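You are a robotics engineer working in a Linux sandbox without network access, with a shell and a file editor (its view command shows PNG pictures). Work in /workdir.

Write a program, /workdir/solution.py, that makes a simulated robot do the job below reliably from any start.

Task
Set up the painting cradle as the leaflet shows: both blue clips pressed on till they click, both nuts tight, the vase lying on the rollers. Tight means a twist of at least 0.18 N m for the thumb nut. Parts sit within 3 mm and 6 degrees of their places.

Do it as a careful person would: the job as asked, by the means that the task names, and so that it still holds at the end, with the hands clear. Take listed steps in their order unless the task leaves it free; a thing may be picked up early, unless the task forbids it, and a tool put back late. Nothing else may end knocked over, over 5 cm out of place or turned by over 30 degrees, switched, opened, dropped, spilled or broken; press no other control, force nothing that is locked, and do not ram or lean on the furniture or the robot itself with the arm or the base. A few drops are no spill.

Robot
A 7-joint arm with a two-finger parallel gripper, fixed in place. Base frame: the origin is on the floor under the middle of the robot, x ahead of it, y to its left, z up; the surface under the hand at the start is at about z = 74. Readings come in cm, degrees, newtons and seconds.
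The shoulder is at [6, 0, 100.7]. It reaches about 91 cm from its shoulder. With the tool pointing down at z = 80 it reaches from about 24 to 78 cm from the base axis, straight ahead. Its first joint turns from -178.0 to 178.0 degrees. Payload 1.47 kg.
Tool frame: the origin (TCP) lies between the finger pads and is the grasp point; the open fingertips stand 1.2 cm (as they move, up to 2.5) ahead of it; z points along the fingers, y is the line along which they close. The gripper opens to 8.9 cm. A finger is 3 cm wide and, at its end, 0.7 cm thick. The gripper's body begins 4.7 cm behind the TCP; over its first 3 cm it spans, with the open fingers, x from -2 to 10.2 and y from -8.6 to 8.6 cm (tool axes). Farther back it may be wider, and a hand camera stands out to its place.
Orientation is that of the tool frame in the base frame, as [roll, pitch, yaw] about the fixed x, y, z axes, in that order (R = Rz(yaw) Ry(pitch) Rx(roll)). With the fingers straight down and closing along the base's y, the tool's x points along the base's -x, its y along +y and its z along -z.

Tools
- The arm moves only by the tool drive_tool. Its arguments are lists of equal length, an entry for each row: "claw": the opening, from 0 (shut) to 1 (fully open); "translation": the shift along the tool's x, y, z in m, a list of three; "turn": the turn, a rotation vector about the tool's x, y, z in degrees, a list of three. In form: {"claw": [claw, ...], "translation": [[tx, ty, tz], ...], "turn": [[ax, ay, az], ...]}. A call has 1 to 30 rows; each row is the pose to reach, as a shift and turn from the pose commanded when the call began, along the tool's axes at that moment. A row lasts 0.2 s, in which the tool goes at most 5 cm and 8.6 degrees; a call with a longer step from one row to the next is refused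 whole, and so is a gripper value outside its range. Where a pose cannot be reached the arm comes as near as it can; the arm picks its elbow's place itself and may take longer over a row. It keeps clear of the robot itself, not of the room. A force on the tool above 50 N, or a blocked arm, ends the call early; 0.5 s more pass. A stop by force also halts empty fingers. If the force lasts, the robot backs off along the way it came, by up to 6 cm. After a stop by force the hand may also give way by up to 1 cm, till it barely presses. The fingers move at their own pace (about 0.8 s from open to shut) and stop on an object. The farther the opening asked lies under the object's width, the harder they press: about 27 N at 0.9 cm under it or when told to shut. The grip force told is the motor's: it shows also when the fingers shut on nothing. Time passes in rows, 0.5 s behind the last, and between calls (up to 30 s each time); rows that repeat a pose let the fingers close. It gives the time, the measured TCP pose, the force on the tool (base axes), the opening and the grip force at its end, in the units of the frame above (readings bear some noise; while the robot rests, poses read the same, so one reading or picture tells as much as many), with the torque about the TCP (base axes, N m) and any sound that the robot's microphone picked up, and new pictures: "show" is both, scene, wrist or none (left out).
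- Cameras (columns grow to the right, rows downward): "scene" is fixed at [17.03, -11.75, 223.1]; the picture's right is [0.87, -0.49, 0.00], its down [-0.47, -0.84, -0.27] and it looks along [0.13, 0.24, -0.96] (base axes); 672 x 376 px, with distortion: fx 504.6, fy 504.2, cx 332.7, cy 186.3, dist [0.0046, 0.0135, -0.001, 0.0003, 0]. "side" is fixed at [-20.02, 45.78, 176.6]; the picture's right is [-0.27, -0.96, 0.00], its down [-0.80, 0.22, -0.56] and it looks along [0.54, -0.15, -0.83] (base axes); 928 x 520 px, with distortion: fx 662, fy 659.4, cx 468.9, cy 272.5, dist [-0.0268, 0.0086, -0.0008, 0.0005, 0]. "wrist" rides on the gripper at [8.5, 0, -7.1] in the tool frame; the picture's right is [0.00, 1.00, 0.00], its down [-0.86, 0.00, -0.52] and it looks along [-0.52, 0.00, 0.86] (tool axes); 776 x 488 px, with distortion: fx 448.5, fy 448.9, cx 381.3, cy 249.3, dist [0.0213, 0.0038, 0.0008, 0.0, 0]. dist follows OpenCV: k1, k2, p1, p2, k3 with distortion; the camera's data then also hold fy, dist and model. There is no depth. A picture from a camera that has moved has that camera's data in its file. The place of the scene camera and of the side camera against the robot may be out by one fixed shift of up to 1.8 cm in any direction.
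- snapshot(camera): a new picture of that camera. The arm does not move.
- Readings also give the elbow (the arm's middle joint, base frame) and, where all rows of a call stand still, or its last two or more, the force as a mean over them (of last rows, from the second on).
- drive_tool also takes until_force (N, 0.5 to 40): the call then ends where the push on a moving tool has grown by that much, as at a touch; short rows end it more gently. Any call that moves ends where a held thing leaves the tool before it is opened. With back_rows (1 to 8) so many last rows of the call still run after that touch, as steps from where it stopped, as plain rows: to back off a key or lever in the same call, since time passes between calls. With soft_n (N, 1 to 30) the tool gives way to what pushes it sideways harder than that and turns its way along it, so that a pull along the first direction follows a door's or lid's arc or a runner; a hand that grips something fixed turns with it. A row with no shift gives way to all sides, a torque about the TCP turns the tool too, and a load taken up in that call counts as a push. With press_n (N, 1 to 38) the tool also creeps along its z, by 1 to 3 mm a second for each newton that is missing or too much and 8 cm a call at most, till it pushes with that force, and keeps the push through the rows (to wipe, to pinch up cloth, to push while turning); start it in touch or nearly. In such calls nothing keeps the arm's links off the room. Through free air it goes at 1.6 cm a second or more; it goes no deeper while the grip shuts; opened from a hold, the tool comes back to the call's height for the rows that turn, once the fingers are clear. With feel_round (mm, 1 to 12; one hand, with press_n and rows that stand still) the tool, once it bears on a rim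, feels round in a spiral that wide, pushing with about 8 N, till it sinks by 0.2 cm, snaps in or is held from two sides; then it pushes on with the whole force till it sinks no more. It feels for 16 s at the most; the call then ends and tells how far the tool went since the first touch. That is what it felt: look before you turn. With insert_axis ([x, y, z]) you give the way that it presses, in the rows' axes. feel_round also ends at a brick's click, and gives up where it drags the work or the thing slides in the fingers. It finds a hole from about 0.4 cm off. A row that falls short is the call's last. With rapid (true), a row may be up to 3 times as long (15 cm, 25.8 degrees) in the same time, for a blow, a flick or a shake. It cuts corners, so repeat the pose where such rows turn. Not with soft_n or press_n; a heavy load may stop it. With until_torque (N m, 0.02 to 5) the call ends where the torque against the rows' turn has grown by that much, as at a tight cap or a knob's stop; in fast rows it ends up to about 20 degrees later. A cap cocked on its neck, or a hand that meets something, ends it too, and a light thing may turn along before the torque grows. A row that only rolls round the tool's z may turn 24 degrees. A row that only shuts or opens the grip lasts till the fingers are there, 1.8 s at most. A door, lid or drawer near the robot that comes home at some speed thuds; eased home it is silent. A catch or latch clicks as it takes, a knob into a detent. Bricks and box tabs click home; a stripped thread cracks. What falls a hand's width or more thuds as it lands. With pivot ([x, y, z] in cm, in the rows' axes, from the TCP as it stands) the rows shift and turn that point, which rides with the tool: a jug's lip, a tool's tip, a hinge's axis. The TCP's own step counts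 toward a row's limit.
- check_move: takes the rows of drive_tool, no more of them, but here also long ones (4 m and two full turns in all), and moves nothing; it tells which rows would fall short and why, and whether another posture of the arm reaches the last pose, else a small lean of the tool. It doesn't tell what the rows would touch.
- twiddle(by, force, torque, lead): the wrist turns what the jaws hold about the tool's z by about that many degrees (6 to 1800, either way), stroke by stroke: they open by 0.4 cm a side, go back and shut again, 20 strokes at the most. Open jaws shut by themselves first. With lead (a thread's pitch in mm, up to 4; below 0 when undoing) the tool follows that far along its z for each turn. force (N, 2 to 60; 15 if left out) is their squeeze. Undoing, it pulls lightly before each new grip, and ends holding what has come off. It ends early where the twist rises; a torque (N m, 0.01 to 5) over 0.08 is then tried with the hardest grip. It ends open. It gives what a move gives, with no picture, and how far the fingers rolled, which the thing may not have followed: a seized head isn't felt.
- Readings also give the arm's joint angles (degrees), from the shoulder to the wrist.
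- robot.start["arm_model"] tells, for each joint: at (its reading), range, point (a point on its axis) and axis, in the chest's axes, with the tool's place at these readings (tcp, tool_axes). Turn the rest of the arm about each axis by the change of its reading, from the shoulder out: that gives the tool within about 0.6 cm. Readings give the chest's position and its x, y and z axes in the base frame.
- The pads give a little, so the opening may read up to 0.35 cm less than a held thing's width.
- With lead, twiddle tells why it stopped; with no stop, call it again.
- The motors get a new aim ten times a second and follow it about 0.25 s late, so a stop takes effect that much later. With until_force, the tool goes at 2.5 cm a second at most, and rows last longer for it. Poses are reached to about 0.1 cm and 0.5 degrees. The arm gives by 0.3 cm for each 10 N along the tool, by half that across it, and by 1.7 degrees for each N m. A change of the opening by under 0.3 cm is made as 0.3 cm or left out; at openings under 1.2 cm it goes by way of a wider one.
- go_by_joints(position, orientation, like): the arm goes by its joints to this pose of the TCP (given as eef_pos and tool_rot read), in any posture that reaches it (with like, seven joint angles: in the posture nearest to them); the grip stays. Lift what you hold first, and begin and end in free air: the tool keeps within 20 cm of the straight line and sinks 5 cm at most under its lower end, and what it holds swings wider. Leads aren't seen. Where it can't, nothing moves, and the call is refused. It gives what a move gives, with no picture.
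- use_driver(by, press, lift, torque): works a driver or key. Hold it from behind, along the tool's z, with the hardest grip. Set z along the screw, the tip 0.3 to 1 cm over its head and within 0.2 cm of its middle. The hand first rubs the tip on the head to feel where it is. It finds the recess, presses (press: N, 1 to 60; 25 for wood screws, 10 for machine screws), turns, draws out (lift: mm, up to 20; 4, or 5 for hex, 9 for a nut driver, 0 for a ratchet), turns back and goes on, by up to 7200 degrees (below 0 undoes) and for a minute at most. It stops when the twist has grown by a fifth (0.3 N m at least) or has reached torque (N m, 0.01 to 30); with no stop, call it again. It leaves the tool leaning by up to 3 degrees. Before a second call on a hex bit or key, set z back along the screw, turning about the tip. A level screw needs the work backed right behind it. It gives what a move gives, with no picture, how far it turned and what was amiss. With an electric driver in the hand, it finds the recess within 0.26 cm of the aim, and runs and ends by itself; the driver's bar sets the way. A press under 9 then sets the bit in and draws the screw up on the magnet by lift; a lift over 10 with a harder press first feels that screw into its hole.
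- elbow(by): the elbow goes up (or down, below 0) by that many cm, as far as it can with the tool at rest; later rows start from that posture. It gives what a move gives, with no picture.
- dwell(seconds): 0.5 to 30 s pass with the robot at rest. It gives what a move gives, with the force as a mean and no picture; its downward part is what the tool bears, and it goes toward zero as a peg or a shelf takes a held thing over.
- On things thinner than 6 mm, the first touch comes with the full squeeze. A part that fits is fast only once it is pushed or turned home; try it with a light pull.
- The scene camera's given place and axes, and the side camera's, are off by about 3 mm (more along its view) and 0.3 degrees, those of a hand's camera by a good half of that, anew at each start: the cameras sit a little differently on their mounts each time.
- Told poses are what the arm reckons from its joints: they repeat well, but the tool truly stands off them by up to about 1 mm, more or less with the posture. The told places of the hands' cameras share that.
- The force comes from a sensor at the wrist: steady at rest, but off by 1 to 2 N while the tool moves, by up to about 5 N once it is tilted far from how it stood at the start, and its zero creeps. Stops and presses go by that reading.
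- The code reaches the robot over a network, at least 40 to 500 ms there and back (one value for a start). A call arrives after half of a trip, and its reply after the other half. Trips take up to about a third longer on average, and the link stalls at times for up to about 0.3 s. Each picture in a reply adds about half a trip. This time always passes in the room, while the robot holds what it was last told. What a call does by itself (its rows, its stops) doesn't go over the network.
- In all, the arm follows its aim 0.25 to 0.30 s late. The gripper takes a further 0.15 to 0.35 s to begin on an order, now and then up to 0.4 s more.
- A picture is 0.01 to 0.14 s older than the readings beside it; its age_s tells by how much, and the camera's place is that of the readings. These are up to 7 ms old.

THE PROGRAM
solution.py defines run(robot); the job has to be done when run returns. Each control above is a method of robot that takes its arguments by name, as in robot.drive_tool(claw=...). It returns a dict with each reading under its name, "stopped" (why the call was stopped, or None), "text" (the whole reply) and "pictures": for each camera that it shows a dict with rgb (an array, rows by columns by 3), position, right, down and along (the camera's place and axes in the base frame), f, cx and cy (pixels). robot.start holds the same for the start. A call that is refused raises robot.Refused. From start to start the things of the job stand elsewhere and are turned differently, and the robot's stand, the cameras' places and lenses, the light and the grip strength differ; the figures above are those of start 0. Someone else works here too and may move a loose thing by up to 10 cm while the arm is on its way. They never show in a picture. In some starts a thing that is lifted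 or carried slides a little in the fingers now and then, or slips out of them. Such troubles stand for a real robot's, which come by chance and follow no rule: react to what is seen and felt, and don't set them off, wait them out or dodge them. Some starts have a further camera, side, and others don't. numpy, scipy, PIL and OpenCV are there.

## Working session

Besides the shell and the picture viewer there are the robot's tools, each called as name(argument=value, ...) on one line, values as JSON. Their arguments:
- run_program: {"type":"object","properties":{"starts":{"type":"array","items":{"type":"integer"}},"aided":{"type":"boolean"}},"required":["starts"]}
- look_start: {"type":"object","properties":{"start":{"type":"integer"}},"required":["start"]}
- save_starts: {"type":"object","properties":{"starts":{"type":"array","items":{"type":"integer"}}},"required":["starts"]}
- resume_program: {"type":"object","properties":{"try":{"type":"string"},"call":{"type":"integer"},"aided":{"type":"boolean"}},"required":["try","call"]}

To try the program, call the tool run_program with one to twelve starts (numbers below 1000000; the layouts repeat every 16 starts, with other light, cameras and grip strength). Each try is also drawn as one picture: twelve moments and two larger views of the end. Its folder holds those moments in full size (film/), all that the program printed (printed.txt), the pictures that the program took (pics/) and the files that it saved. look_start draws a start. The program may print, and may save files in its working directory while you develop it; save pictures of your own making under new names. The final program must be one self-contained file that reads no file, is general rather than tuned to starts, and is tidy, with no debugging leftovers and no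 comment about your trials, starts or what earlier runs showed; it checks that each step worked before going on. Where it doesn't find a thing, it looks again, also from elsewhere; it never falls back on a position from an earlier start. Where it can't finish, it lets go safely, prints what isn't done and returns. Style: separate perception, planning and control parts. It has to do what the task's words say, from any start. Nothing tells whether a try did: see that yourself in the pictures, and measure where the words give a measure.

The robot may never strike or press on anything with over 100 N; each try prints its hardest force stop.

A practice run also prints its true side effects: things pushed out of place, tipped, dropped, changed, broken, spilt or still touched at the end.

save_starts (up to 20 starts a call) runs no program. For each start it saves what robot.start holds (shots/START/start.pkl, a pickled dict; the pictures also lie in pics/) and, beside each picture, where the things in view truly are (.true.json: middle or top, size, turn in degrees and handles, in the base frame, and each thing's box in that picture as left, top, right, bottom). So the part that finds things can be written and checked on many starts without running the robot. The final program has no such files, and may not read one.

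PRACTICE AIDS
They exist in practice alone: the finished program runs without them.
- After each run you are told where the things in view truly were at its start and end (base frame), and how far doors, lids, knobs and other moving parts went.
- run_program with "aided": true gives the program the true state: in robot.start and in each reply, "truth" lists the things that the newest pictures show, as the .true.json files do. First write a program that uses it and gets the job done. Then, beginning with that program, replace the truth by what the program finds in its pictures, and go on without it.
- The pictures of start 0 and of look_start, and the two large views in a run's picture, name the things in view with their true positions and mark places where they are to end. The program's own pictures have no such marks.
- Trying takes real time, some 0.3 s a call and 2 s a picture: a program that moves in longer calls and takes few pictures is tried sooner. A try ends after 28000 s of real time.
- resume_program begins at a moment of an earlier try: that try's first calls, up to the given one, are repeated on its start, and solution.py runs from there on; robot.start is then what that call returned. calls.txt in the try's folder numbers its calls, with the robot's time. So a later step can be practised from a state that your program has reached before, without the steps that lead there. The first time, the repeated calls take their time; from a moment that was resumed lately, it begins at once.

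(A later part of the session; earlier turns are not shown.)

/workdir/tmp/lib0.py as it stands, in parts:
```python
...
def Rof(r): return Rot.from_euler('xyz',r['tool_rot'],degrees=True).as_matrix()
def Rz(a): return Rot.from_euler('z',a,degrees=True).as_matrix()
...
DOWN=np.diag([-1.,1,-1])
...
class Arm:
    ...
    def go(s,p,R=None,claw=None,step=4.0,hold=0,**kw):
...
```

View /workdir/tmp/a.png

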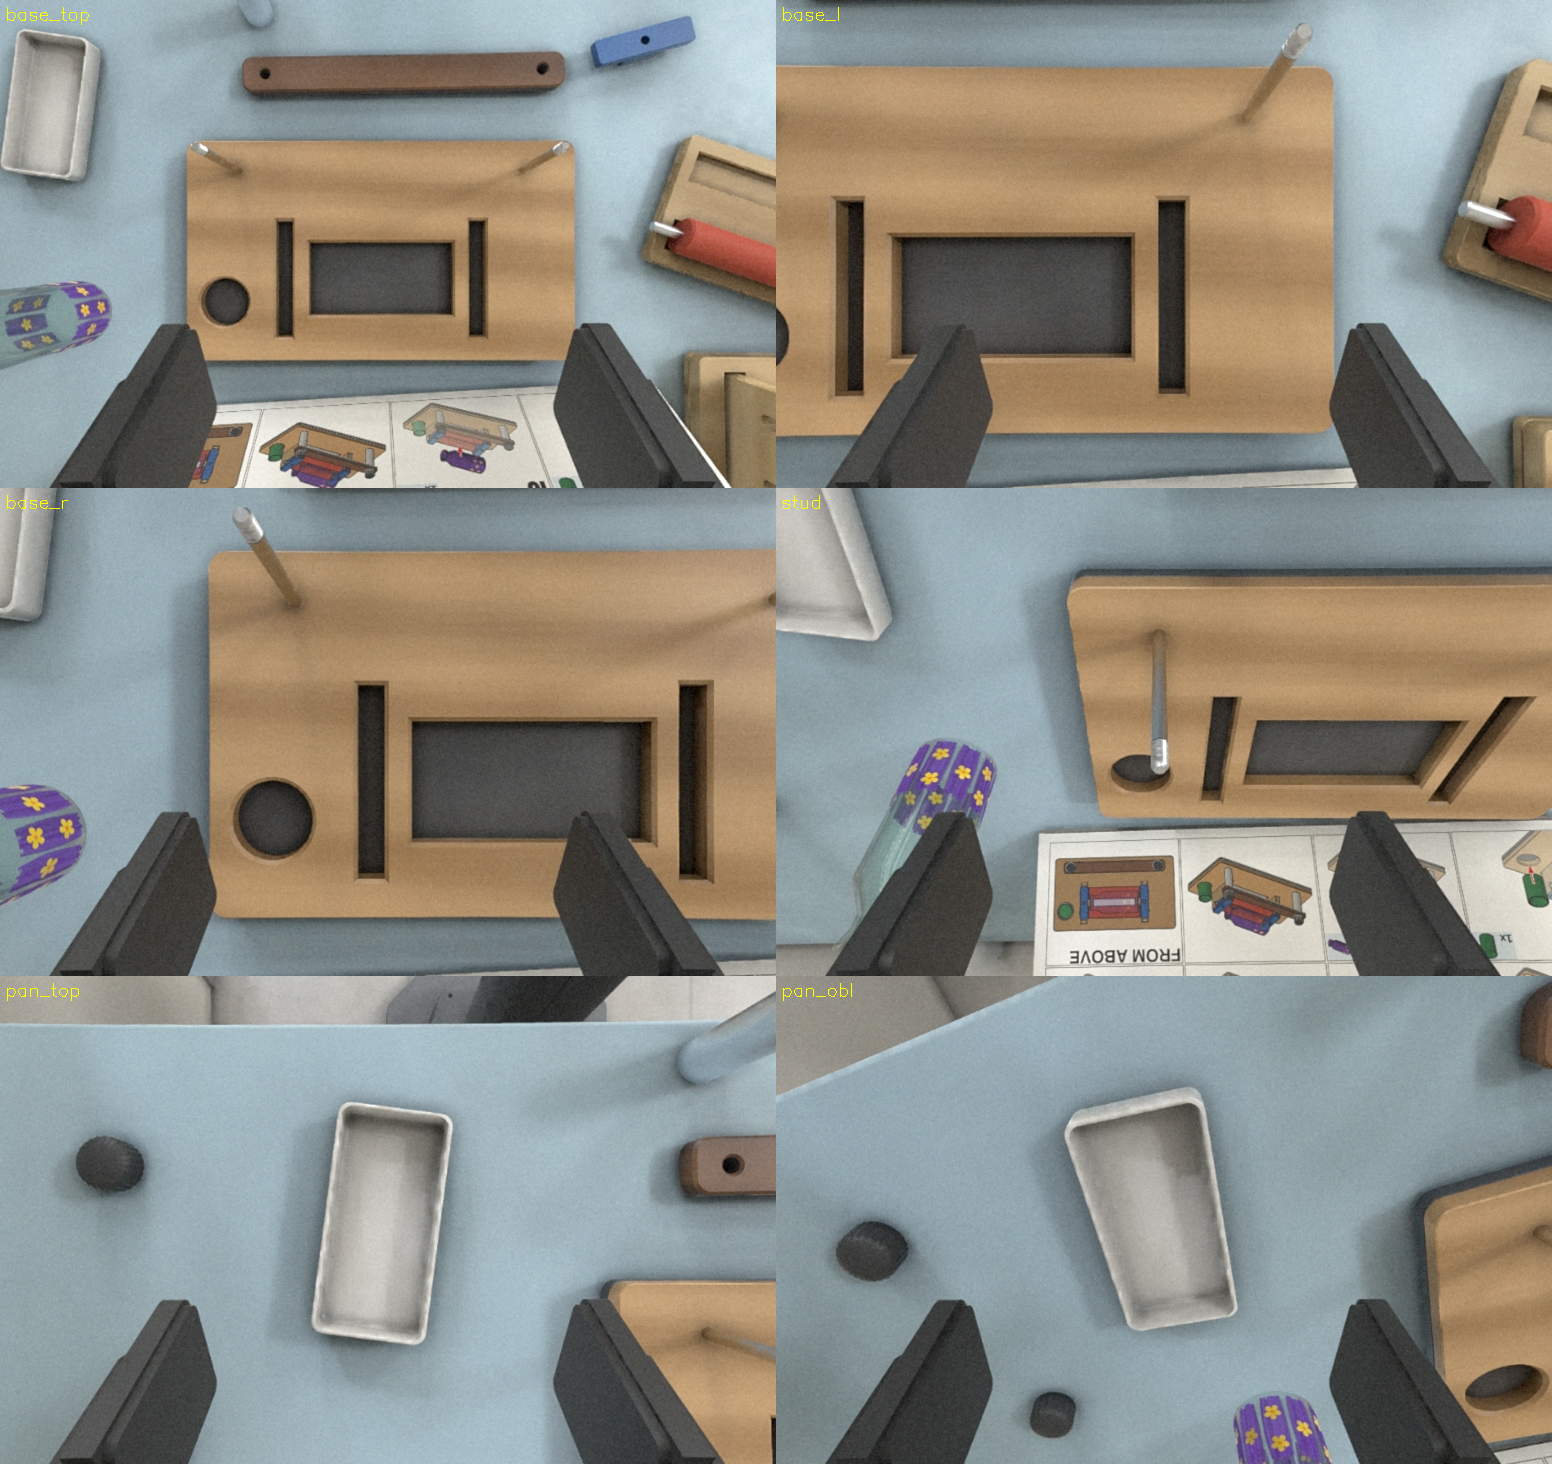

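View /workdir/tmp/b.png

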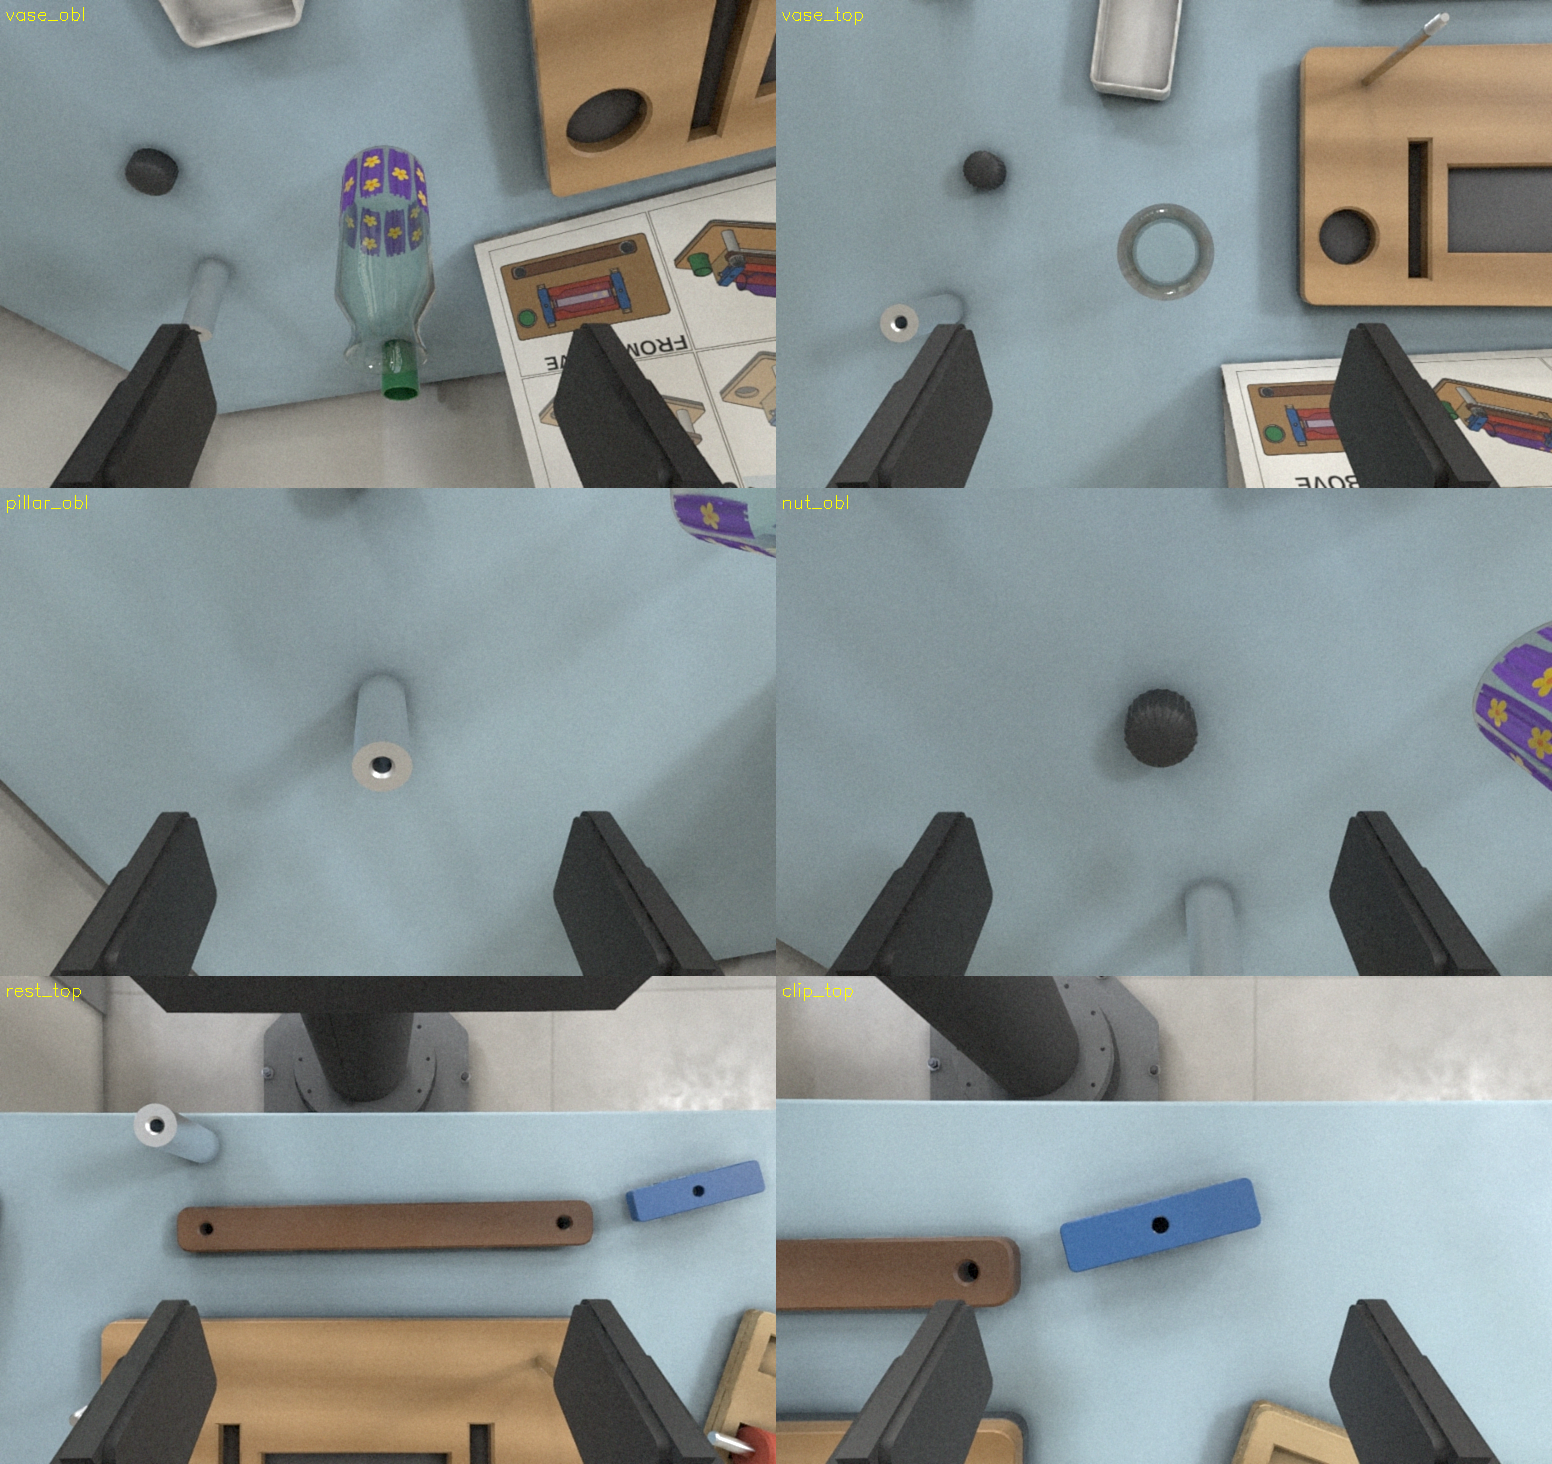

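View /workdir/tmp/c.png

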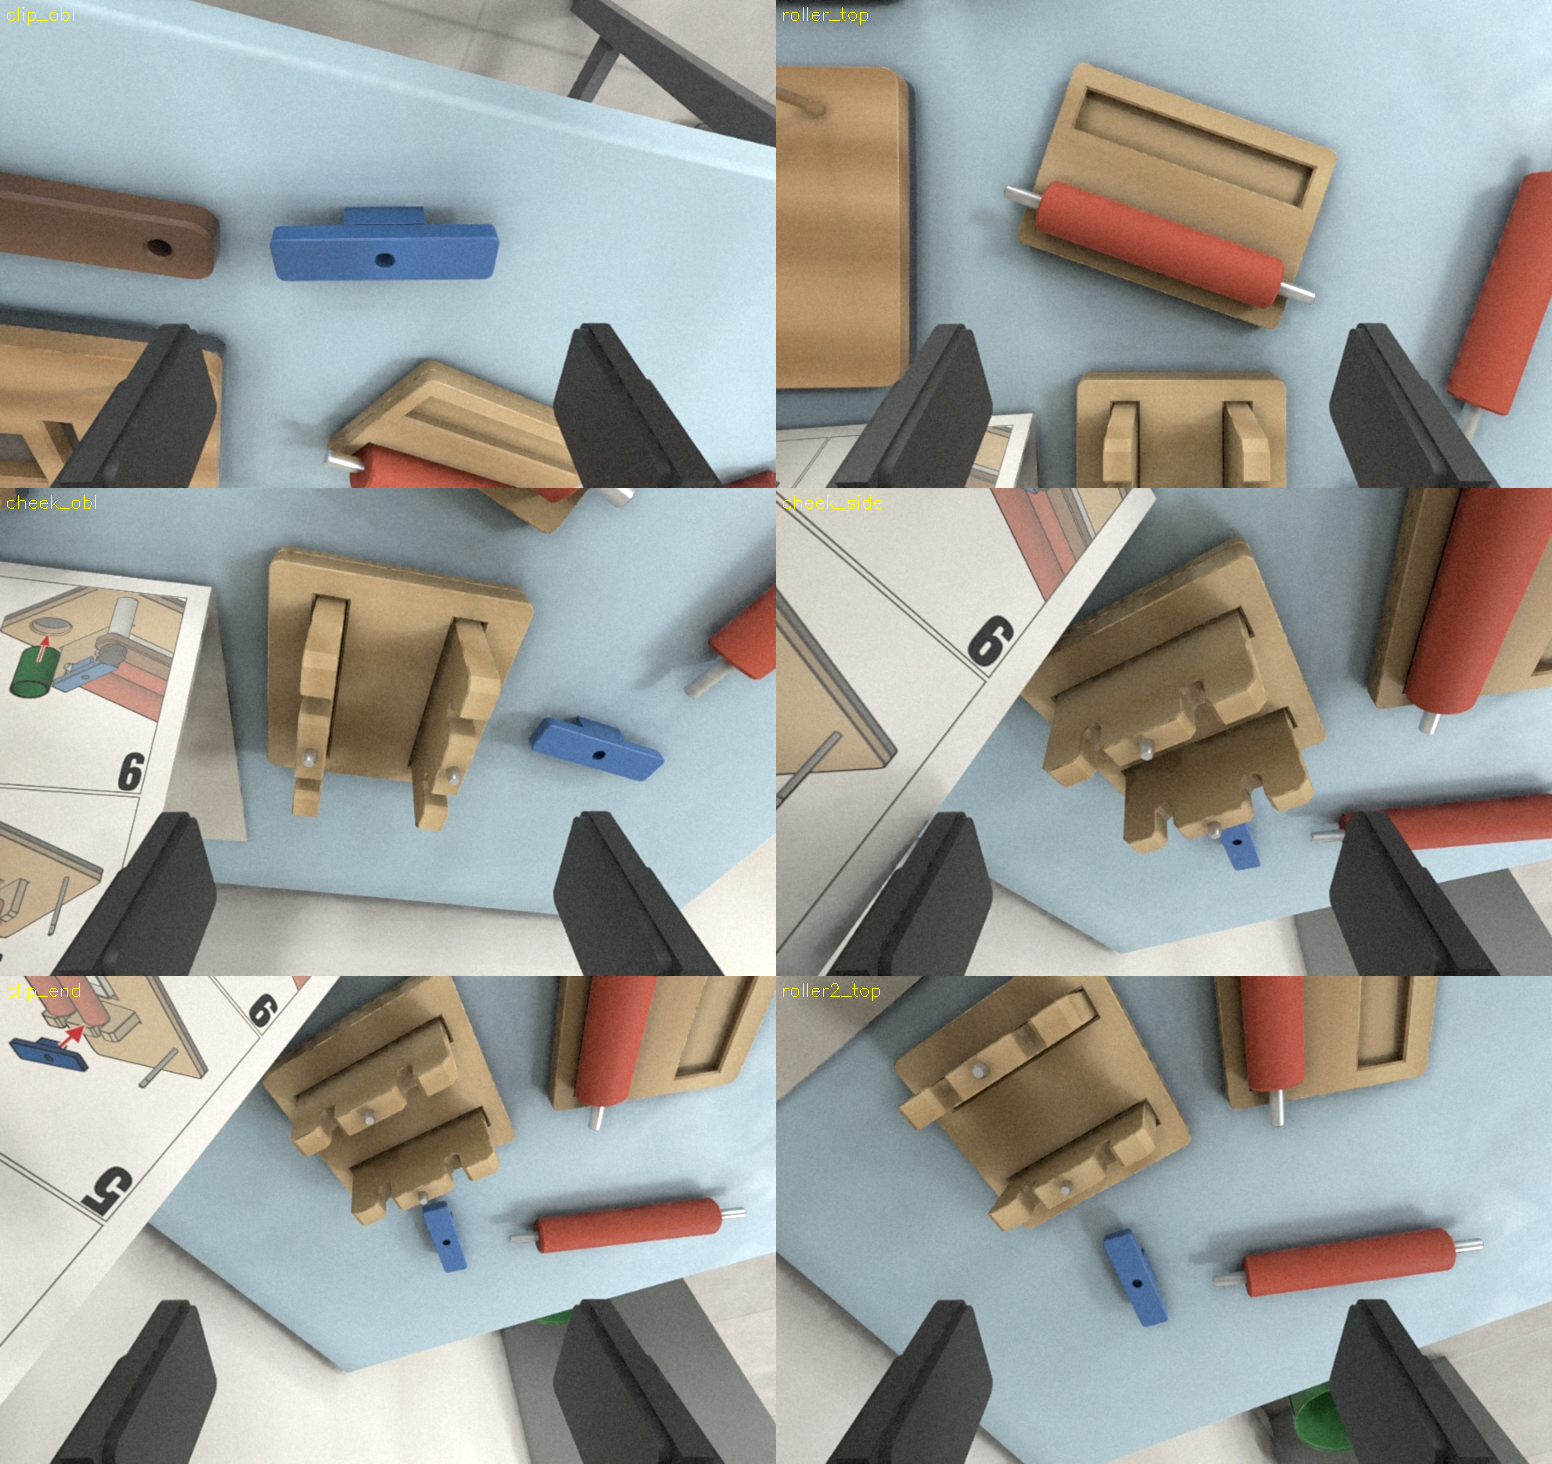

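```bash
cd /workdir; cat > tmp/k.py <<'E'
import pickle, numpy as np, glob
from scipy.spatial.transform import Rotation as Rot
np.set_printoptions(precision=3,suppress=True,linewidth=150)
def rel(r):
    R=Rot.from_euler('xyz',r['tool_rot'],degrees=True).as_matrix(); w=r['pictures']['wrist']
    C=np.array([w['right'],w['down'],w['along']]).T
    return R.T@(w['position']-np.array(r['eef_pos'])), Rot.from_matrix(R.T@C).as_euler('xyz',degrees=True)
def fk(m,q):
    R=np.eye(3);t=np.zeros(3)
    for a,p,ax,qq in zip(m['at'],m['point'],m['axis'],q):
        ax=np.array(ax)/np.linalg.norm(ax); Q=Rot.from_rotvec(ax*(qq-a),degrees=True).as_matrix(); p=np.array(p)
        t=R@(p-Q@p)+t; R=R@Q
    return R@np.array(m['tcp'])+t, R@np.array(m['tool_axes']).T
for s in range(0,16,3):
    r=pickle.load(open(f'shots/{s}/start.pkl','rb')); print(s,*rel(r))
m=pickle.load(open(f'shots/7/start.pkl','rb'))['arm_model']
for f in sorted(glob.glob('runs/004_start7/*.pkl'))[:12]:
    r=pickle.load(open(f,'rb')); p,R=fk(m,r['joint angles'])
    print(f[16:],*rel(r), p+[0,0,100.7]-r['eef_pos'], (Rot.from_matrix(R).inv()*Rot.from_euler('xyz',r['tool_rot'],degrees=True)).as_rotvec(degrees=True))
print([k for k in r]); print(r['text']); print(r['truth'][:2] if isinstance(r['truth'],list) else r['truth'])
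# zero pose
R=np.eye(3);t=np.zeros(3)
for a,p,ax in zip(m['at'],m['point'],m['axis']):
    print(R@np.array(p)+t,R@np.array(ax))
    ax=np.array(ax)/np.linalg.norm(ax); Q=Rot.from_rotvec(ax*(-a),degrees=True).as_matrix(); p=np.array(p)
    t=R@(p-Q@p)+t; R=R@Q
print(fk(m,np.zeros(7)))
E
python3 tmp/k.py; ls -la --time-style=full-iso runs/004_start7 | head -8; python3 -c "import cv2,scipy,numpy;print(cv2.__version__,scipy.__version__,numpy.__version__)"; pip list 2>/dev/null
```

```text
0 [ 8.558 -0.002 -7.115] [-31.031   0.052  90.048]
3 [ 8.548 -0.007 -7.115] [-31.285   0.039  89.999]
6 [ 8.542  0.07  -7.145] [-31.126  -0.062  89.989]
9 [ 8.473 -0.055 -7.124] [-31.093  -0.017  89.885]
12 [ 8.5    0.032 -7.14 ] [-31.201   0.028  90.003]
15 [ 8.462 -0.015 -7.105] [-31.182   0.088  89.913]
total 25696
drwxr-xr-x 4 agent agent    4096 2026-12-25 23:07:17.130203018 +0000 .
drwxr-xr-x 5 agent agent    4096 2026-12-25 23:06:47.810201947 +0000 ..
-rw-r--r-- 1 agent agent 1138803 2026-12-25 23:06:50.703224117 +0000 base_l.pkl
-rw-r--r-- 1 agent agent 1138803 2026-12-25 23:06:52.497924590 +0000 base_obl.pkl
-rw-r--r-- 1 agent agent 1138803 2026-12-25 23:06:51.642196821 +0000 base_r.pkl
-rw-r--r-- 1 agent agent 1138803 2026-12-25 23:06:49.874202022 +0000 base_top.pkl
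-rw-r--r-- 1 agent agent    1007 1970-01-01 00:00:00.000000000 +0000 calls.txt
4.12.0 1.16.1 2.3.5Traceback (most recent call last):
  File "/workdir/tmp/k.py", line 18, in <module>
    r=pickle.load(open(f,'rb')); p,R=fk(m,r['joint angles'])
                                          ~^^^^^^^^^^^^^^^^
KeyError: 'joint angles'
```

```bash
cd /workdir; cat > tmp/k.py <<'E'
import pickle, numpy as np, glob
from scipy.spatial.transform import Rotation as Rot
np.set_printoptions(precision=3,suppress=True,linewidth=150)
r=pickle.load(open('runs/004_start7/base_l.pkl','rb'))
print([k for k in r]); print(r['text']); print(r['truth'][:2] if isinstance(r['truth'],list) else r['truth'])
print({k:v for k,v in r['pictures']['wrist'].items() if k!='rgb'})
for s in (7,1):
  m=pickle.load(open(f'shots/{s}/start.pkl','rb'))['arm_model']
  R=np.eye(3);t=np.zeros(3)
  for a,p,ax in zip(m['at'],m['point'],m['axis']):
    print(R@np.array(p)+t,R@np.array(ax))
    ax=np.array(ax)/np.linalg.norm(ax); Q=Rot.from_rotvec(ax*(-a),degrees=True).as_matrix(); p=np.array(p)
    t=R@(p-Q@p)+t; R=R@Q
  print(R@np.array(m['tcp'])+t, R@np.array(m['tool_axes']).T, m['range'])
E
python3 tmp/k.py; grep -c . runs/004_start7/printed.txt; ls -la --time-style=full-iso runs/004_start7 | tail -8
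```

```text
['stopped', 'text', 'taken', 'truth', 'pictures']
taken
[{'name': 'cradle base', 'centre': [47.0, 2.0, 79.0], 'size': [30.0, 17.0, 10.1], 'yaw': -90.0, 'tilt': 0, 'foot_top_z': [74.0, 84.1]}, {'name': 'drip pan', 'centre': [35.7, -23.9, 74.9], 'size': [10.9, 5.4, 1.8], 'yaw': -8.0, 'tilt': 0, 'foot_top_z': [74.0, 75.8]}]
{'position': array([47.02,  8.91, 97.1 ]), 'right': array([-0.002,  1.   ,  0.001]), 'down': array([ 1.   ,  0.002, -0.002]), 'along': array([-0.002,  0.001, -1.   ]), 'f': 448.5, 'cx': 381.3, 'cy': 249.3, 'fy': 448.9, 'dist': array([0.021, 0.004, 0.001, 0.   , 0.   ]), 'model': 'radial', 'age_s': 0.043}
[6. 0. 0.] [0. 0. 1.]
[6. 0. 0.] [-0.  1.  0.]
[ 6.003 -0.002 29.294] [0. 0. 1.]
[11.249  0.002 29.296] [-0.  1.  0.]
[ 3.506 -0.005 63.552] [ 0. -0.  1.]
[ 3.506 -0.005 63.552] [-0.  1.  0.]
[-4.084 -0.006 73.248] [ 0. -0.  1.]
[-4.082 -0.007 88.228] [[-1.  0.  0.]
 [-0. -1. -0.]
 [ 0. -0.  1.]] [[-175.0, 175.0], [-116.0, 118.0], [-175.0, 175.0], [-3.0, 181.0], [-175.0, 175.0], [-95.0, 178.0], [-175.0, 175.0]]
[6. 0. 0.] [0. 0. 1.]
[6. 0. 0.] [0. 1. 0.]
[ 6.008 -0.001 29.303] [ 0. -0.  1.]
[11.25   0.002 29.302] [-0.  1. -0.]
[ 3.502  0.004 63.556] [ 0. -0.  1.]
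[ 3.502  0.004 63.556] [-0.  1.  0.]
[-4.097 -0.006 73.257] [ 0. -0.  1.]
[-4.101 -0.008 88.237] [[-1.  0.  0.]
 [-0. -1. -0.]
 [ 0. -0.  1.]] [[-175.0, 175.0], [-116.0, 118.0], [-175.0, 175.0], [-3.0, 181.0], [-175.0, 175.0], [-95.0, 178.0], [-175.0, 175.0]]
23
-rw-r--r-- 1 agent agent    2828 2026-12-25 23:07:11.100513421 +0000 printed.txt
-rw-r--r-- 1 agent agent 1138803 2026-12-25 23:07:03.656310315 +0000 rest_top.pkl
-rw-r--r-- 1 agent agent 1138808 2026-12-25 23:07:11.754612592 +0000 roller2_top.pkl
-rw-r--r-- 1 agent agent 1138809 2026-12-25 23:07:06.875239813 +0000 roller_top.pkl
-rw-r--r-- 1 agent agent    2918 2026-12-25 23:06:47.815463569 +0000 solution.py
-rw-r--r-- 1 agent agent 1138803 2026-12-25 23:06:53.338912600 +0000 stud.pkl
-rw-r--r-- 1 agent agent 1138803 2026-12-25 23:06:57.708204649 +0000 vase_obl.pkl
-rw-r--r-- 1 agent agent 1138803 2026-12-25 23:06:59.151193313 +0000 vase_top.pkl
```

```bash
cd /workdir; cat tmp/lib0.py > solution.py; cat >> solution.py <<'E'
def rel(r):
    R=Rof(r); w=r['pictures']['wrist']
    C=np.array([w['right'],w['down'],w['along']]).T
    return R.T@(w['position']-np.array(r['eef_pos'])), Rot.from_matrix(R.T@C).as_euler('xyz',degrees=True)
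def run(robot):
    np.set_printoptions(precision=3,suppress=True,linewidth=150)
    a=Arm(robot)
    print(rel(robot.start))
    a.r=robot.go_by_joints(position=[45,0,110],orientation=[180,0,0],like=[0,-10,0,110,0,80,0])
    print(a.r['text'])
    P=np.array([45,0,110.]); R=Rz(180)@DOWN
    rng=np.random.default_rng(0)
    def step(p,Rn,n,hold=0,**kw):
        nonlocal P,R
        d=R.T@(p-P); w=Rot.from_matrix(R.T@Rn).as_rotvec(degrees=True)
        f=np.minimum(np.arange(1,n+hold+1)/n,1)
        a.r=robot.drive_tool(claw=[1.]*len(f),translation=[(d*k/100).tolist() for k in f],turn=[(w*k).tolist() for k in f],**kw)
        P,R=np.array(p,float),Rn
        print(np.round(P,2),a.p-P,Rot.from_matrix(a.R@R.T).as_rotvec(degrees=True),a.r['joint angles'],a.r['contact_force'],rel(a.r) if 'show' in kw else '')
    step(np.array([45,0,95.]),R,5,show='wrist')
    step(P,R,2,show='wrist')
    step(P+[0.05,0,0],R,1)
    step(P+[0.05,0,0],R,1)
    step(P+[0.05,0,0],R,1)
    step(P+[-0.05,0,0],R,1)
    step(P+[-0.05,0,0],R,1)
    step(P+[-0.05,0,0],R,1)
    step(P+[0,0.1,0],R,1)
    step(P+[0,0.1,0],R,1)
    step(P+[0,-0.1,0],R,1)
    step(P+[0,-0.1,0],R,1)
    step(P,Rz(.3)@R,1)
    step(P,Rz(.3)@R,1)
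    step(P,Rz(-.3)@R,1)
    step(P,Rz(-.3)@R,1)
    step(P+[0,0,-3],R,3)
    step(P+[0,0,-3],R,3)
    step(P+[0,0,6],R,3)
    step(np.array([50,45,95.]),Rz(90)@R,14,show='wrist')
    step(P,R,2)
    step(np.array([30,0,95.]),Rz(-180+1)@R,25,show='wrist')
    step(np.array([55,-40,100.]),Rz(90)@R,14,show='wrist')
    step(np.array([45,0,100.]),Rz(120)@R,16,show='wrist')
    step(np.array([45,0,100.]),Rz(-121)@R,16,show='wrist')
    s=robot.start['pictures']['scene']
    tgt=s['position']+np.array(s['along'])*42
    print(tgt)
    al=np.array(s['along']); z=np.array([1,0.6,0.]); z-=al*(z@al); z/=np.linalg.norm(z)
    Rt=np.array([-al,np.cross(z,-al),z]).T
    a.r=robot.go_by_joints(position=(tgt+z*8).tolist(),orientation=Rot.from_matrix(Rt).as_euler('xyz',degrees=True).tolist(),like=[30,0,0,90,0,0,0])
    for k,c in enumerate([1,0.6,0.3,0]):
        a.go(a.p,claw=c,hold=4,show='both'); pickle.dump(a.r,open(f'g{k}.pkl','wb')); print(a.r['gripper_width'],a.r['gripper_force'])
    a.go(a.p,a.R@Rz(90),claw=0.3,hold=4,show='both'); pickle.dump(a.r,open(f'g4.pkl','wb'))
    a.go(a.p,a.R@Rz(90),claw=1,hold=4,show='both'); pickle.dump(a.r,open(f'g5.pkl','wb'))
E
```

```text
(no output)
```

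run_program(starts=[7])

```text
start 7: the program ran to its end; ended at 61 s after 33 calls; force stops 0; side effects: none; picture: runs/005_start7/film.png
truly, at the start (base frame, cm): cradle base middle [47.0, 2.0, 79.0], turned -90.0 degrees; drip pan middle [35.7, -23.9, 74.9], turned -8.0 degrees; slotted cheek middle [61.0, 35.0, 78.0], turned -90.0 degrees; rubber roller middle [50.6, 50.0, 75.4], turned -20.0 degrees; rest pillar middle [27.6, -7.9, 76.9], turned 134.0 degrees; slotted cheek middle [61.0, 29.0, 78.0], turned -90.0 degrees; rubber roller middle [48.0, 30.9, 76.2], turned -109.0 degrees; rest pillar middle [56.0, -37.6, 76.9], turned -28.0 degrees; hand rest middle [32.8, 3.8, 74.6], turned -89.0 degrees; brush cup middle [73.7, -28.5, 76.4], turned 8.0 degrees; half painted vase middle [51.9, -22.3, 80.0], turned -5.0 degrees; keeper clip middle [30.8, 22.4, 74.9], turned 14.0 degrees; thumb nut middle [46.4, -34.7, 74.9], turned 12.0 degrees; keeper clip middle [63.0, 44.5, 74.9], turned -10.0 degrees; thumb nut middle [32.7, -37.1, 74.9], turned -161.0 degrees; leaflet middle [68.3, 3.2, 87.3], turned -87.0 degrees
truly, at the end (base frame, cm): cradle base middle [47.0, 2.0, 79.0], turned -90.0 degrees; drip pan middle [35.7, -23.9, 74.9], turned -8.0 degrees; slotted cheek middle [61.0, 35.0, 78.0], turned -90.0 degrees; rubber roller middle [50.6, 50.0, 75.4], turned -20.0 degrees; rest pillar middle [27.6, -7.9, 76.9], turned 134.0 degrees; slotted cheek middle [61.0, 29.0, 78.0], turned -90.0 degrees; rubber roller middle [48.0, 30.9, 76.2], turned -109.0 degrees; rest pillar middle [56.0, -37.6, 76.9], turned -28.0 degrees; hand rest middle [32.8, 3.8, 74.6], turned -89.0 degrees; brush cup middle [73.7, -28.5, 76.4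], turned 8.0 degrees; half painted vase middle [51.9, -22.3, 80.0], turned -5.0 degrees; keeper clip middle [30.8, 22.4, 74.9], turned 14.0 degrees; thumb nut middle [46.4, -34.7, 74.9], turned 12.0 degrees; keeper clip middle [63.0, 44.5, 74.9], turned -10.0 degrees; thumb nut middle [32.7, -37.1, 74.9], turned -161.0 degrees
 -0.2, 59.5, 0.1] [-0.3, 0.0, 0.1] 
[45.  0. 95.] [0.05 0.   0.  ] [0.  0.  0.1] [0.7, -14.0, -0.6, 134.5, -0.2, 59.5, 0.1] [-0.3, -0.2, 0.1] 
[45.   0.1 95. ] [0.   0.02 0.  ] [-0.1 -0.   0.1] [0.7, -14.1, -0.5, 134.6, -0.2, 59.5, 0.2] [-0.2, -0.2, 0.3] 
[45.   0.2 95. ] [0.06 0.01 0.  ] [0.  0.  0.1] [0.8, -14.0, -0.4, 134.5, -0.2, 59.5, 0.4] [0.0, -0.3, 0.1] 
[45.   0.1 95. ] [0.01 0.   0.01] [0.  0.  0.1] [0.7, -14.1, -0.5, 134.6, -0.2, 59.5, 0.2] [-0.2, -0.1, 0.1] 
[45.  0. 95.] [-0.04  0.01  0.  ] [0.  0.  0.1] [0.7, -14.2, -0.6, 134.7, -0.2, 59.5, 0.1] [-0.1, -0.1, -0.1] 
[45.  0. 95.] [-0.04  0.02  0.  ] [ 0.   0.  -0.2] [0.7, -14.2, -0.6, 134.7, -0.2, 59.5, 0.1] [0.1, -0.1, 0.1] 
[45.  0. 95.] [-0.04  0.02  0.  ] [-0. -0.  0.] [0.7, -14.2, -0.7, 134.7, -0.2, 59.5, -0.4] [-0.1, 0.0, 0.0] 
[45.  0. 95.] [-0.04  0.02  0.  ] [-0.  -0.   0.3] [0.7, -14.2, -0.6, 134.7, -0.2, 59.5, -0.4] [-0.2, 0.1, 0.0] 
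[45.  0. 95.] [-0.04  0.02  0.  ] [-0.  -0.   0.1] [0.7, -14.2, -0.6, 134.7, -0.2, 59.5, 0.1] [-0.1, -0.3, 0.1] 
[45.  0. 92.] [-0.01  0.    0.03] [-0.   0.1  0.1] [0.7, -11.9, -0.6, 137.7, -0.2, 54.3, 0.1] [-0.2, -0.1, 0.2] 
[45.  0. 89.] [-0.06  0.01 -0.05] [-0.   0.1  0.1] [0.7, -9.1, -0.6, 140.4, -0.2, 48.7, 0.1] [-0.1, -0.4, -0.1] 
[45.  0. 95.] [-0.06 -0.02  0.01] [-0.  -0.   0.1] [0.6, -14.3, -0.6, 134.8, -0.2, 59.5, 0.1] [-0.1, 0.2, -0.2] 
[50. 45. 95.] [ 0.05 -0.02 -0.01] [ 0.1  0.2 -0.2] [30.3, 34.8, 22.2, 73.9, -12.8, 73.8, -37.3] [-0.1, -0.2, 0.1] (array([ 8.533,  0.045, -7.125]), array([-31.064,  -0.019,  89.88 ]))
[50. 45. 95.] [ 0.01  0.   -0.05] [ 0.201  0.199 -0.3  ] [30.3, 34.6, 22.2, 74.2, -12.7, 73.6, -37.2] [-0.2, -0.1, 0.1] 
[30.  0. 95.] [-0.03 -0.03  0.  ] [ 0.102 -0.098 -0.1  ] [-6.9, -48.9, 5.8, 158.4, 4.7, 70.2, 84.4] [-0.3, 0.0, 0.2] (array([ 8.459, -0.059, -7.155]), array([-31.159,   0.021,  89.878]))
[ 55. -40. 100.] [-0.01 -0.03  0.02] [ 0.102 -0.098  0.2  ] [-25.4, 35.3, -22.5, 64.7, 13.0, 82.3, -47.0] [-0.2, 0.3, 0.1] (array([ 8.535, -0.064, -7.155]), array([-31.147,  -0.072,  89.89 ]))
[ 45.   0. 100.] [-0.05  0.06  0.  ] [-0.309 -0.068 -0.2  ] [2.1, -16.6, -1.7, 128.5, -0.9, 68.0, -120.0] [-0.4, 0.6, 0.1] (array([ 8.492,  0.054, -7.145]), array([-31.049,  -0.026,  89.895]))
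[ 45.   0. 100.] [-0.03  0.01  0.  ] [-0.  -0.2  0. ] [-11.8, -16.9, 10.6, 128.6, 3.3, 68.0, -2.9] [-0.3, -0.1, 0.1] (array([ 8.555, -0.01 , -7.14 ]), array([-31.226,  -0.069,  89.942]))
[ 57.593  30.08  142.784]
8.88 0.1
5.28 0.2
2.67 0.1
0.0 22.7
```

```bash
cd /workdir; head -22 runs/005_start7/printed.txt | cut -c1-220; cat > tmp/v.py <<'E'
import pickle, numpy as np, cv2
ims=[]
for k in range(6):
    r=pickle.load(open(f'runs/005_start7/g{k}.pkl','rb'))
    im=r['pictures']['scene']['rgb'][:,:,::-1]
    im=np.clip(255*(im/200)**0.6,0,255).astype(np.uint8)
    ims.append(cv2.resize(im[40:340,186:486],None,fx=2,fy=2,interpolation=cv2.INTER_CUBIC))
cv2.imwrite('tmp/a.png',np.vstack([np.hstack(ims[:3]),np.hstack(ims[3:])]))
E
python3 tmp/v.py
```

```text
(array([ 8.48,  0.01, -7.13]), array([-31.131,   0.065,  89.944]))
time_s: 3.6
eef_pos: [45.04, 0.03, 110.03]
tool_rot: [179.9, 0.0, 0.0]
contact_force: [-0.1, 0.1, 0.5]
ft_torque: [-0.01, -0.02, 0.0]
gripper_width: 8.88
gripper_force: 0.1
joint angles: [0.7, -16.7, -0.5, 112.1, -0.2, 84.6, 0.2]
elbow: [2.59, -0.1, 130.29]
chest position: [-0.0, -0.02, 100.71]
chest axes: [[1.0, 0.0, 0.0], [0.0, 1.0, 0.0], [0.0, 0.0, 1.0]]
[45.  0. 95.] [-0.03  0.02 -0.05] [-0.   0.1  0.1] [0.7, -14.1, -0.6, 134.6, -0.2, 59.5, 0.1] [0.0, 0.2, 0.3] (array([ 8.528, -0.005, -7.125]), array([-31.193,  -0.012,  89.934]))
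[45.  0. 95.] [-0.03  0.04  0.  ] [0.  0.  0.1] [0.7, -14.2, -0.6, 134.7, -0.2, 59.5, 0.1] [-0.2, 0.0, 0.3] (array([ 8.55 , -0.025, -7.13 ]), array([-31.193,  -0.022,  89.914]))
[45.05  0.   95.  ] [ 0.01 -0.05  0.  ] [0.  0.  0.1] [0.7, -14.0, -0.6, 134.5, -0.2, 59.5, 0.1] [-0.3, -0.1, 0.1] 
[45.1  0.  95. ] [-0.04 -0.04  0.  ] [0.  0.  0.1] [0.7, -14.0, -0.6, 134.5, -0.2, 59.5, 0.1] [-0.2, 0.0, 0.1] 
[45.15  0.   95.  ] [0.06 0.03 0.  ] [0.  0.  0.1] [0.7, -13.7, -0.6, 134.2, -0.2, 59.5, 0.1] [-0.3, 0.0, -0.1] 
[45.1  0.  95. ] [-0.06 -0.01  0.  ] [0.  0.  0.1] [0.7, -14.0, -0.6, 134.5, -0.2, 59.5, 0.1] [-0.3, -0.1, 0.0] 
[45.05  0.   95.  ] [0. 0. 0.] [0.  0.  0.1] [0.7, -14.0, -0.6, 134.5, -0.2, 59.5, 0.1] [-0.3, 0.0, 0.1] 
[45.  0. 95.] [0.05 0.   0.  ] [0.  0.  0.1] [0.7, -14.0, -0.6, 134.5, -0.2, 59.5, 0.1] [-0.3, -0.2, 0.1] 
[45.   0.1 95. ] [0.   0.02 0.  ] [-0.1 -0.   0.1] [0.7, -14.1, -0.5, 134.6, -0.2, 59.5, 0.2] [-0.2, -0.2, 0.3] 
[45.   0.2 95. ] [0.06 0.01 0.  ] [0.  0.  0.1] [0.8, -14.0, -0.4, 134.5, -0.2, 59.5, 0.4] [0.0, -0.3, 0.1] 
```

View /workdir/tmp/a.png

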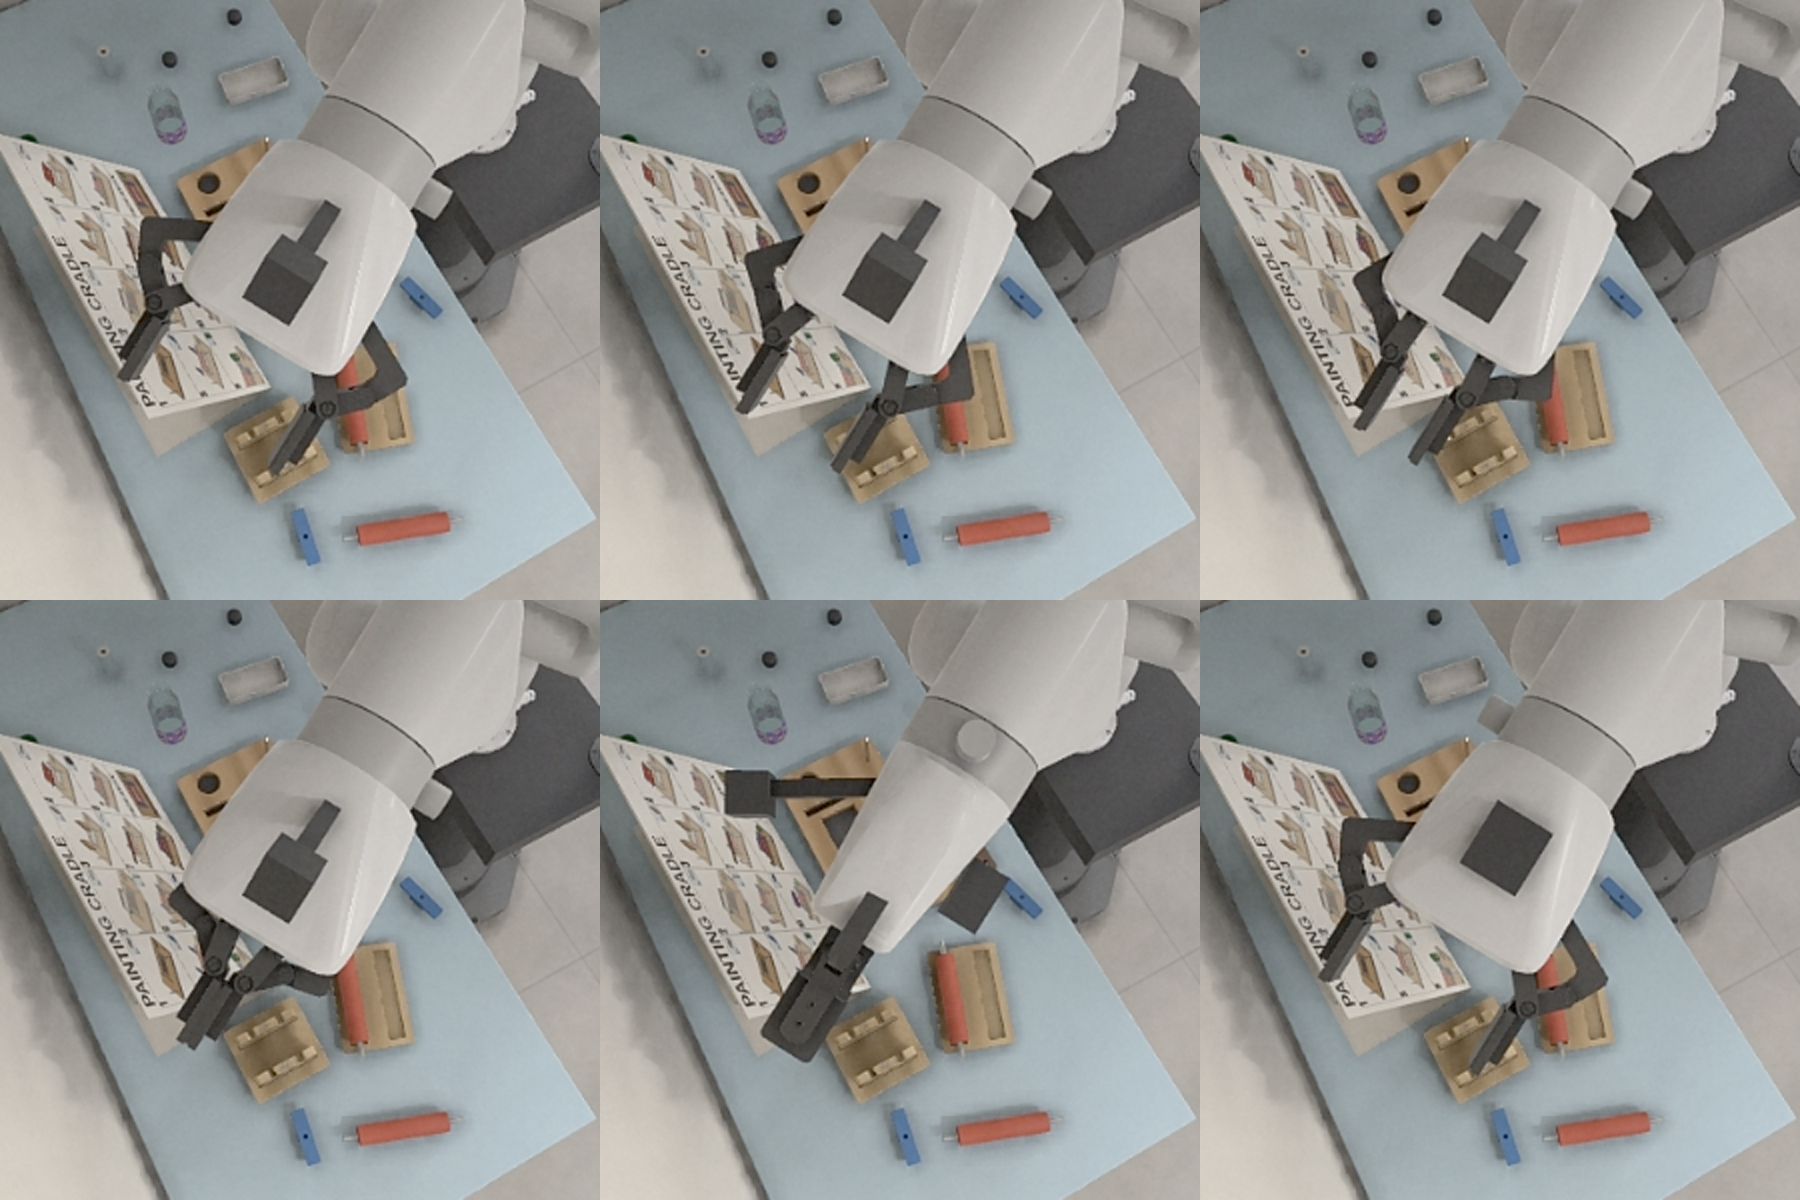

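```bash
cd /workdir; cat > tmp/geo.py <<'E'
import pickle, numpy as np, cv2
from scipy.spatial.transform import Rotation as Rot
from scipy.optimize import least_squares
from scipy.ndimage import map_coordinates
np.set_printoptions(precision=3,suppress=True,linewidth=150)
def pose(x=0,y=0,z=0,yaw=0):
    T=np.eye(4);T[:3,:3]=Rot.from_euler('z',yaw,degrees=True).as_matrix();T[:3,3]=x,y,z;return T
def delta(v):
    T=np.eye(4);T[:3,:3]=Rot.from_rotvec(v[3:],degrees=True).as_matrix();T[:3,3]=v[:3];return T
def ap(T,P): return P@T[:3,:3].T+T[:3,3]
class V:
    def __init__(s,w):
        s.w=w; s.rgb=w['rgb']; s.T=np.eye(4); s.T[:3,:3]=Rot.from_matrix(np.array([w['right'],w['down'],w['along']]).T).as_matrix(); s.T[:3,3]=w['position']
        s.f=cv2.GaussianBlur(s.rgb.astype(np.float32),(0,0),0.8)
    def pr(s,P,d=np.zeros(6)):
        Q=ap(np.linalg.inv(s.T@delta(d)),np.asarray(P,float)); x=Q[...,0]/Q[...,2]; y=Q[...,1]/Q[...,2]; r=x*x+y*y; k1,k2,p1,p2,k3=s.w['dist']
        g=1+r*(k1+r*(k2+r*k3))
        return np.stack([(x*g+2*p1*x*y+p2*(r+2*x*x))*s.w['f']+s.w['cx'],(y*g+p1*(r+2*y*y)+2*p2*x*y)*s.w['fy']+s.w['cy']],-1)
    def ortho(s,T,xr,yr,sc,d=np.zeros(6),grid=1):
        X,Y=np.meshgrid(np.arange(xr[0],xr[1],1/sc),np.arange(yr[1],yr[0],-1/sc))
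        uv=s.pr(ap(T,np.stack([X,Y,0*X],-1)),d).astype(np.float32)
        im=cv2.remap(s.rgb[:,:,::-1],uv[...,0],uv[...,1],cv2.INTER_CUBIC)
        im=np.clip(255*(im/200)**0.8,0,255).astype(np.uint8)
        if grid:
            for x in np.arange(np.ceil(xr[0]),xr[1],grid):
                for y in np.arange(np.ceil(yr[0]),yr[1],grid):
                    cv2.drawMarker(im,(int(round((x-xr[0])*sc)),int(round((yr[1]-y)*sc))),(0,0,255) if x==0 or y==0 else (0,255,0),cv2.MARKER_CROSS,5)
        return im
def L(run,n): return V(pickle.load(open(f'runs/{run}/{n}.pkl','rb'))['pictures']['wrist'])
E
cat > tmp/cal.py <<'E'
import sys; sys.path.insert(0,'tmp')
from geo import *
names=['base_top','base_l','base_r','base_obl','stud','vase_top','vase_obl','rest_top','roller_top','pan_top','clip_obl']
vs=[L('004_start7',n) for n in names]
def seg(a,b,n):
    t=np.linspace(0,1,n)[:,None]; a=np.array(a,float);b=np.array(b,float); return a+(b-a)*t, np.tile((b-a)/np.linalg.norm(b-a),(n,1))
def rect(cx,cy,hx,hy,z,m,n):
    c=[(cx-hx,cy-hy),(cx+hx,cy-hy),(cx+hx,cy+hy),(cx-hx,cy+hy)]
    out=[]
    for i in range(4):
        a=np.array([*c[i],z]);b=np.array([*c[(i+1)%4],z]);d=(b-a)/np.linalg.norm(b-a)
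        out.append(seg(a+d*m,b-d*m,n[i%2]))
    return np.vstack([o[0] for o in out]),np.vstack([o[1] for o in out])
B=pose(47,2,74,-90)
cv2.imwrite('tmp/a.png',np.vstack([vs[i].ortho(B@pose(z=1.9),(-16,16),(-9,9),50) for i in (1,2)]))
E
python3 tmp/cal.py
```

```text
(no output)
```

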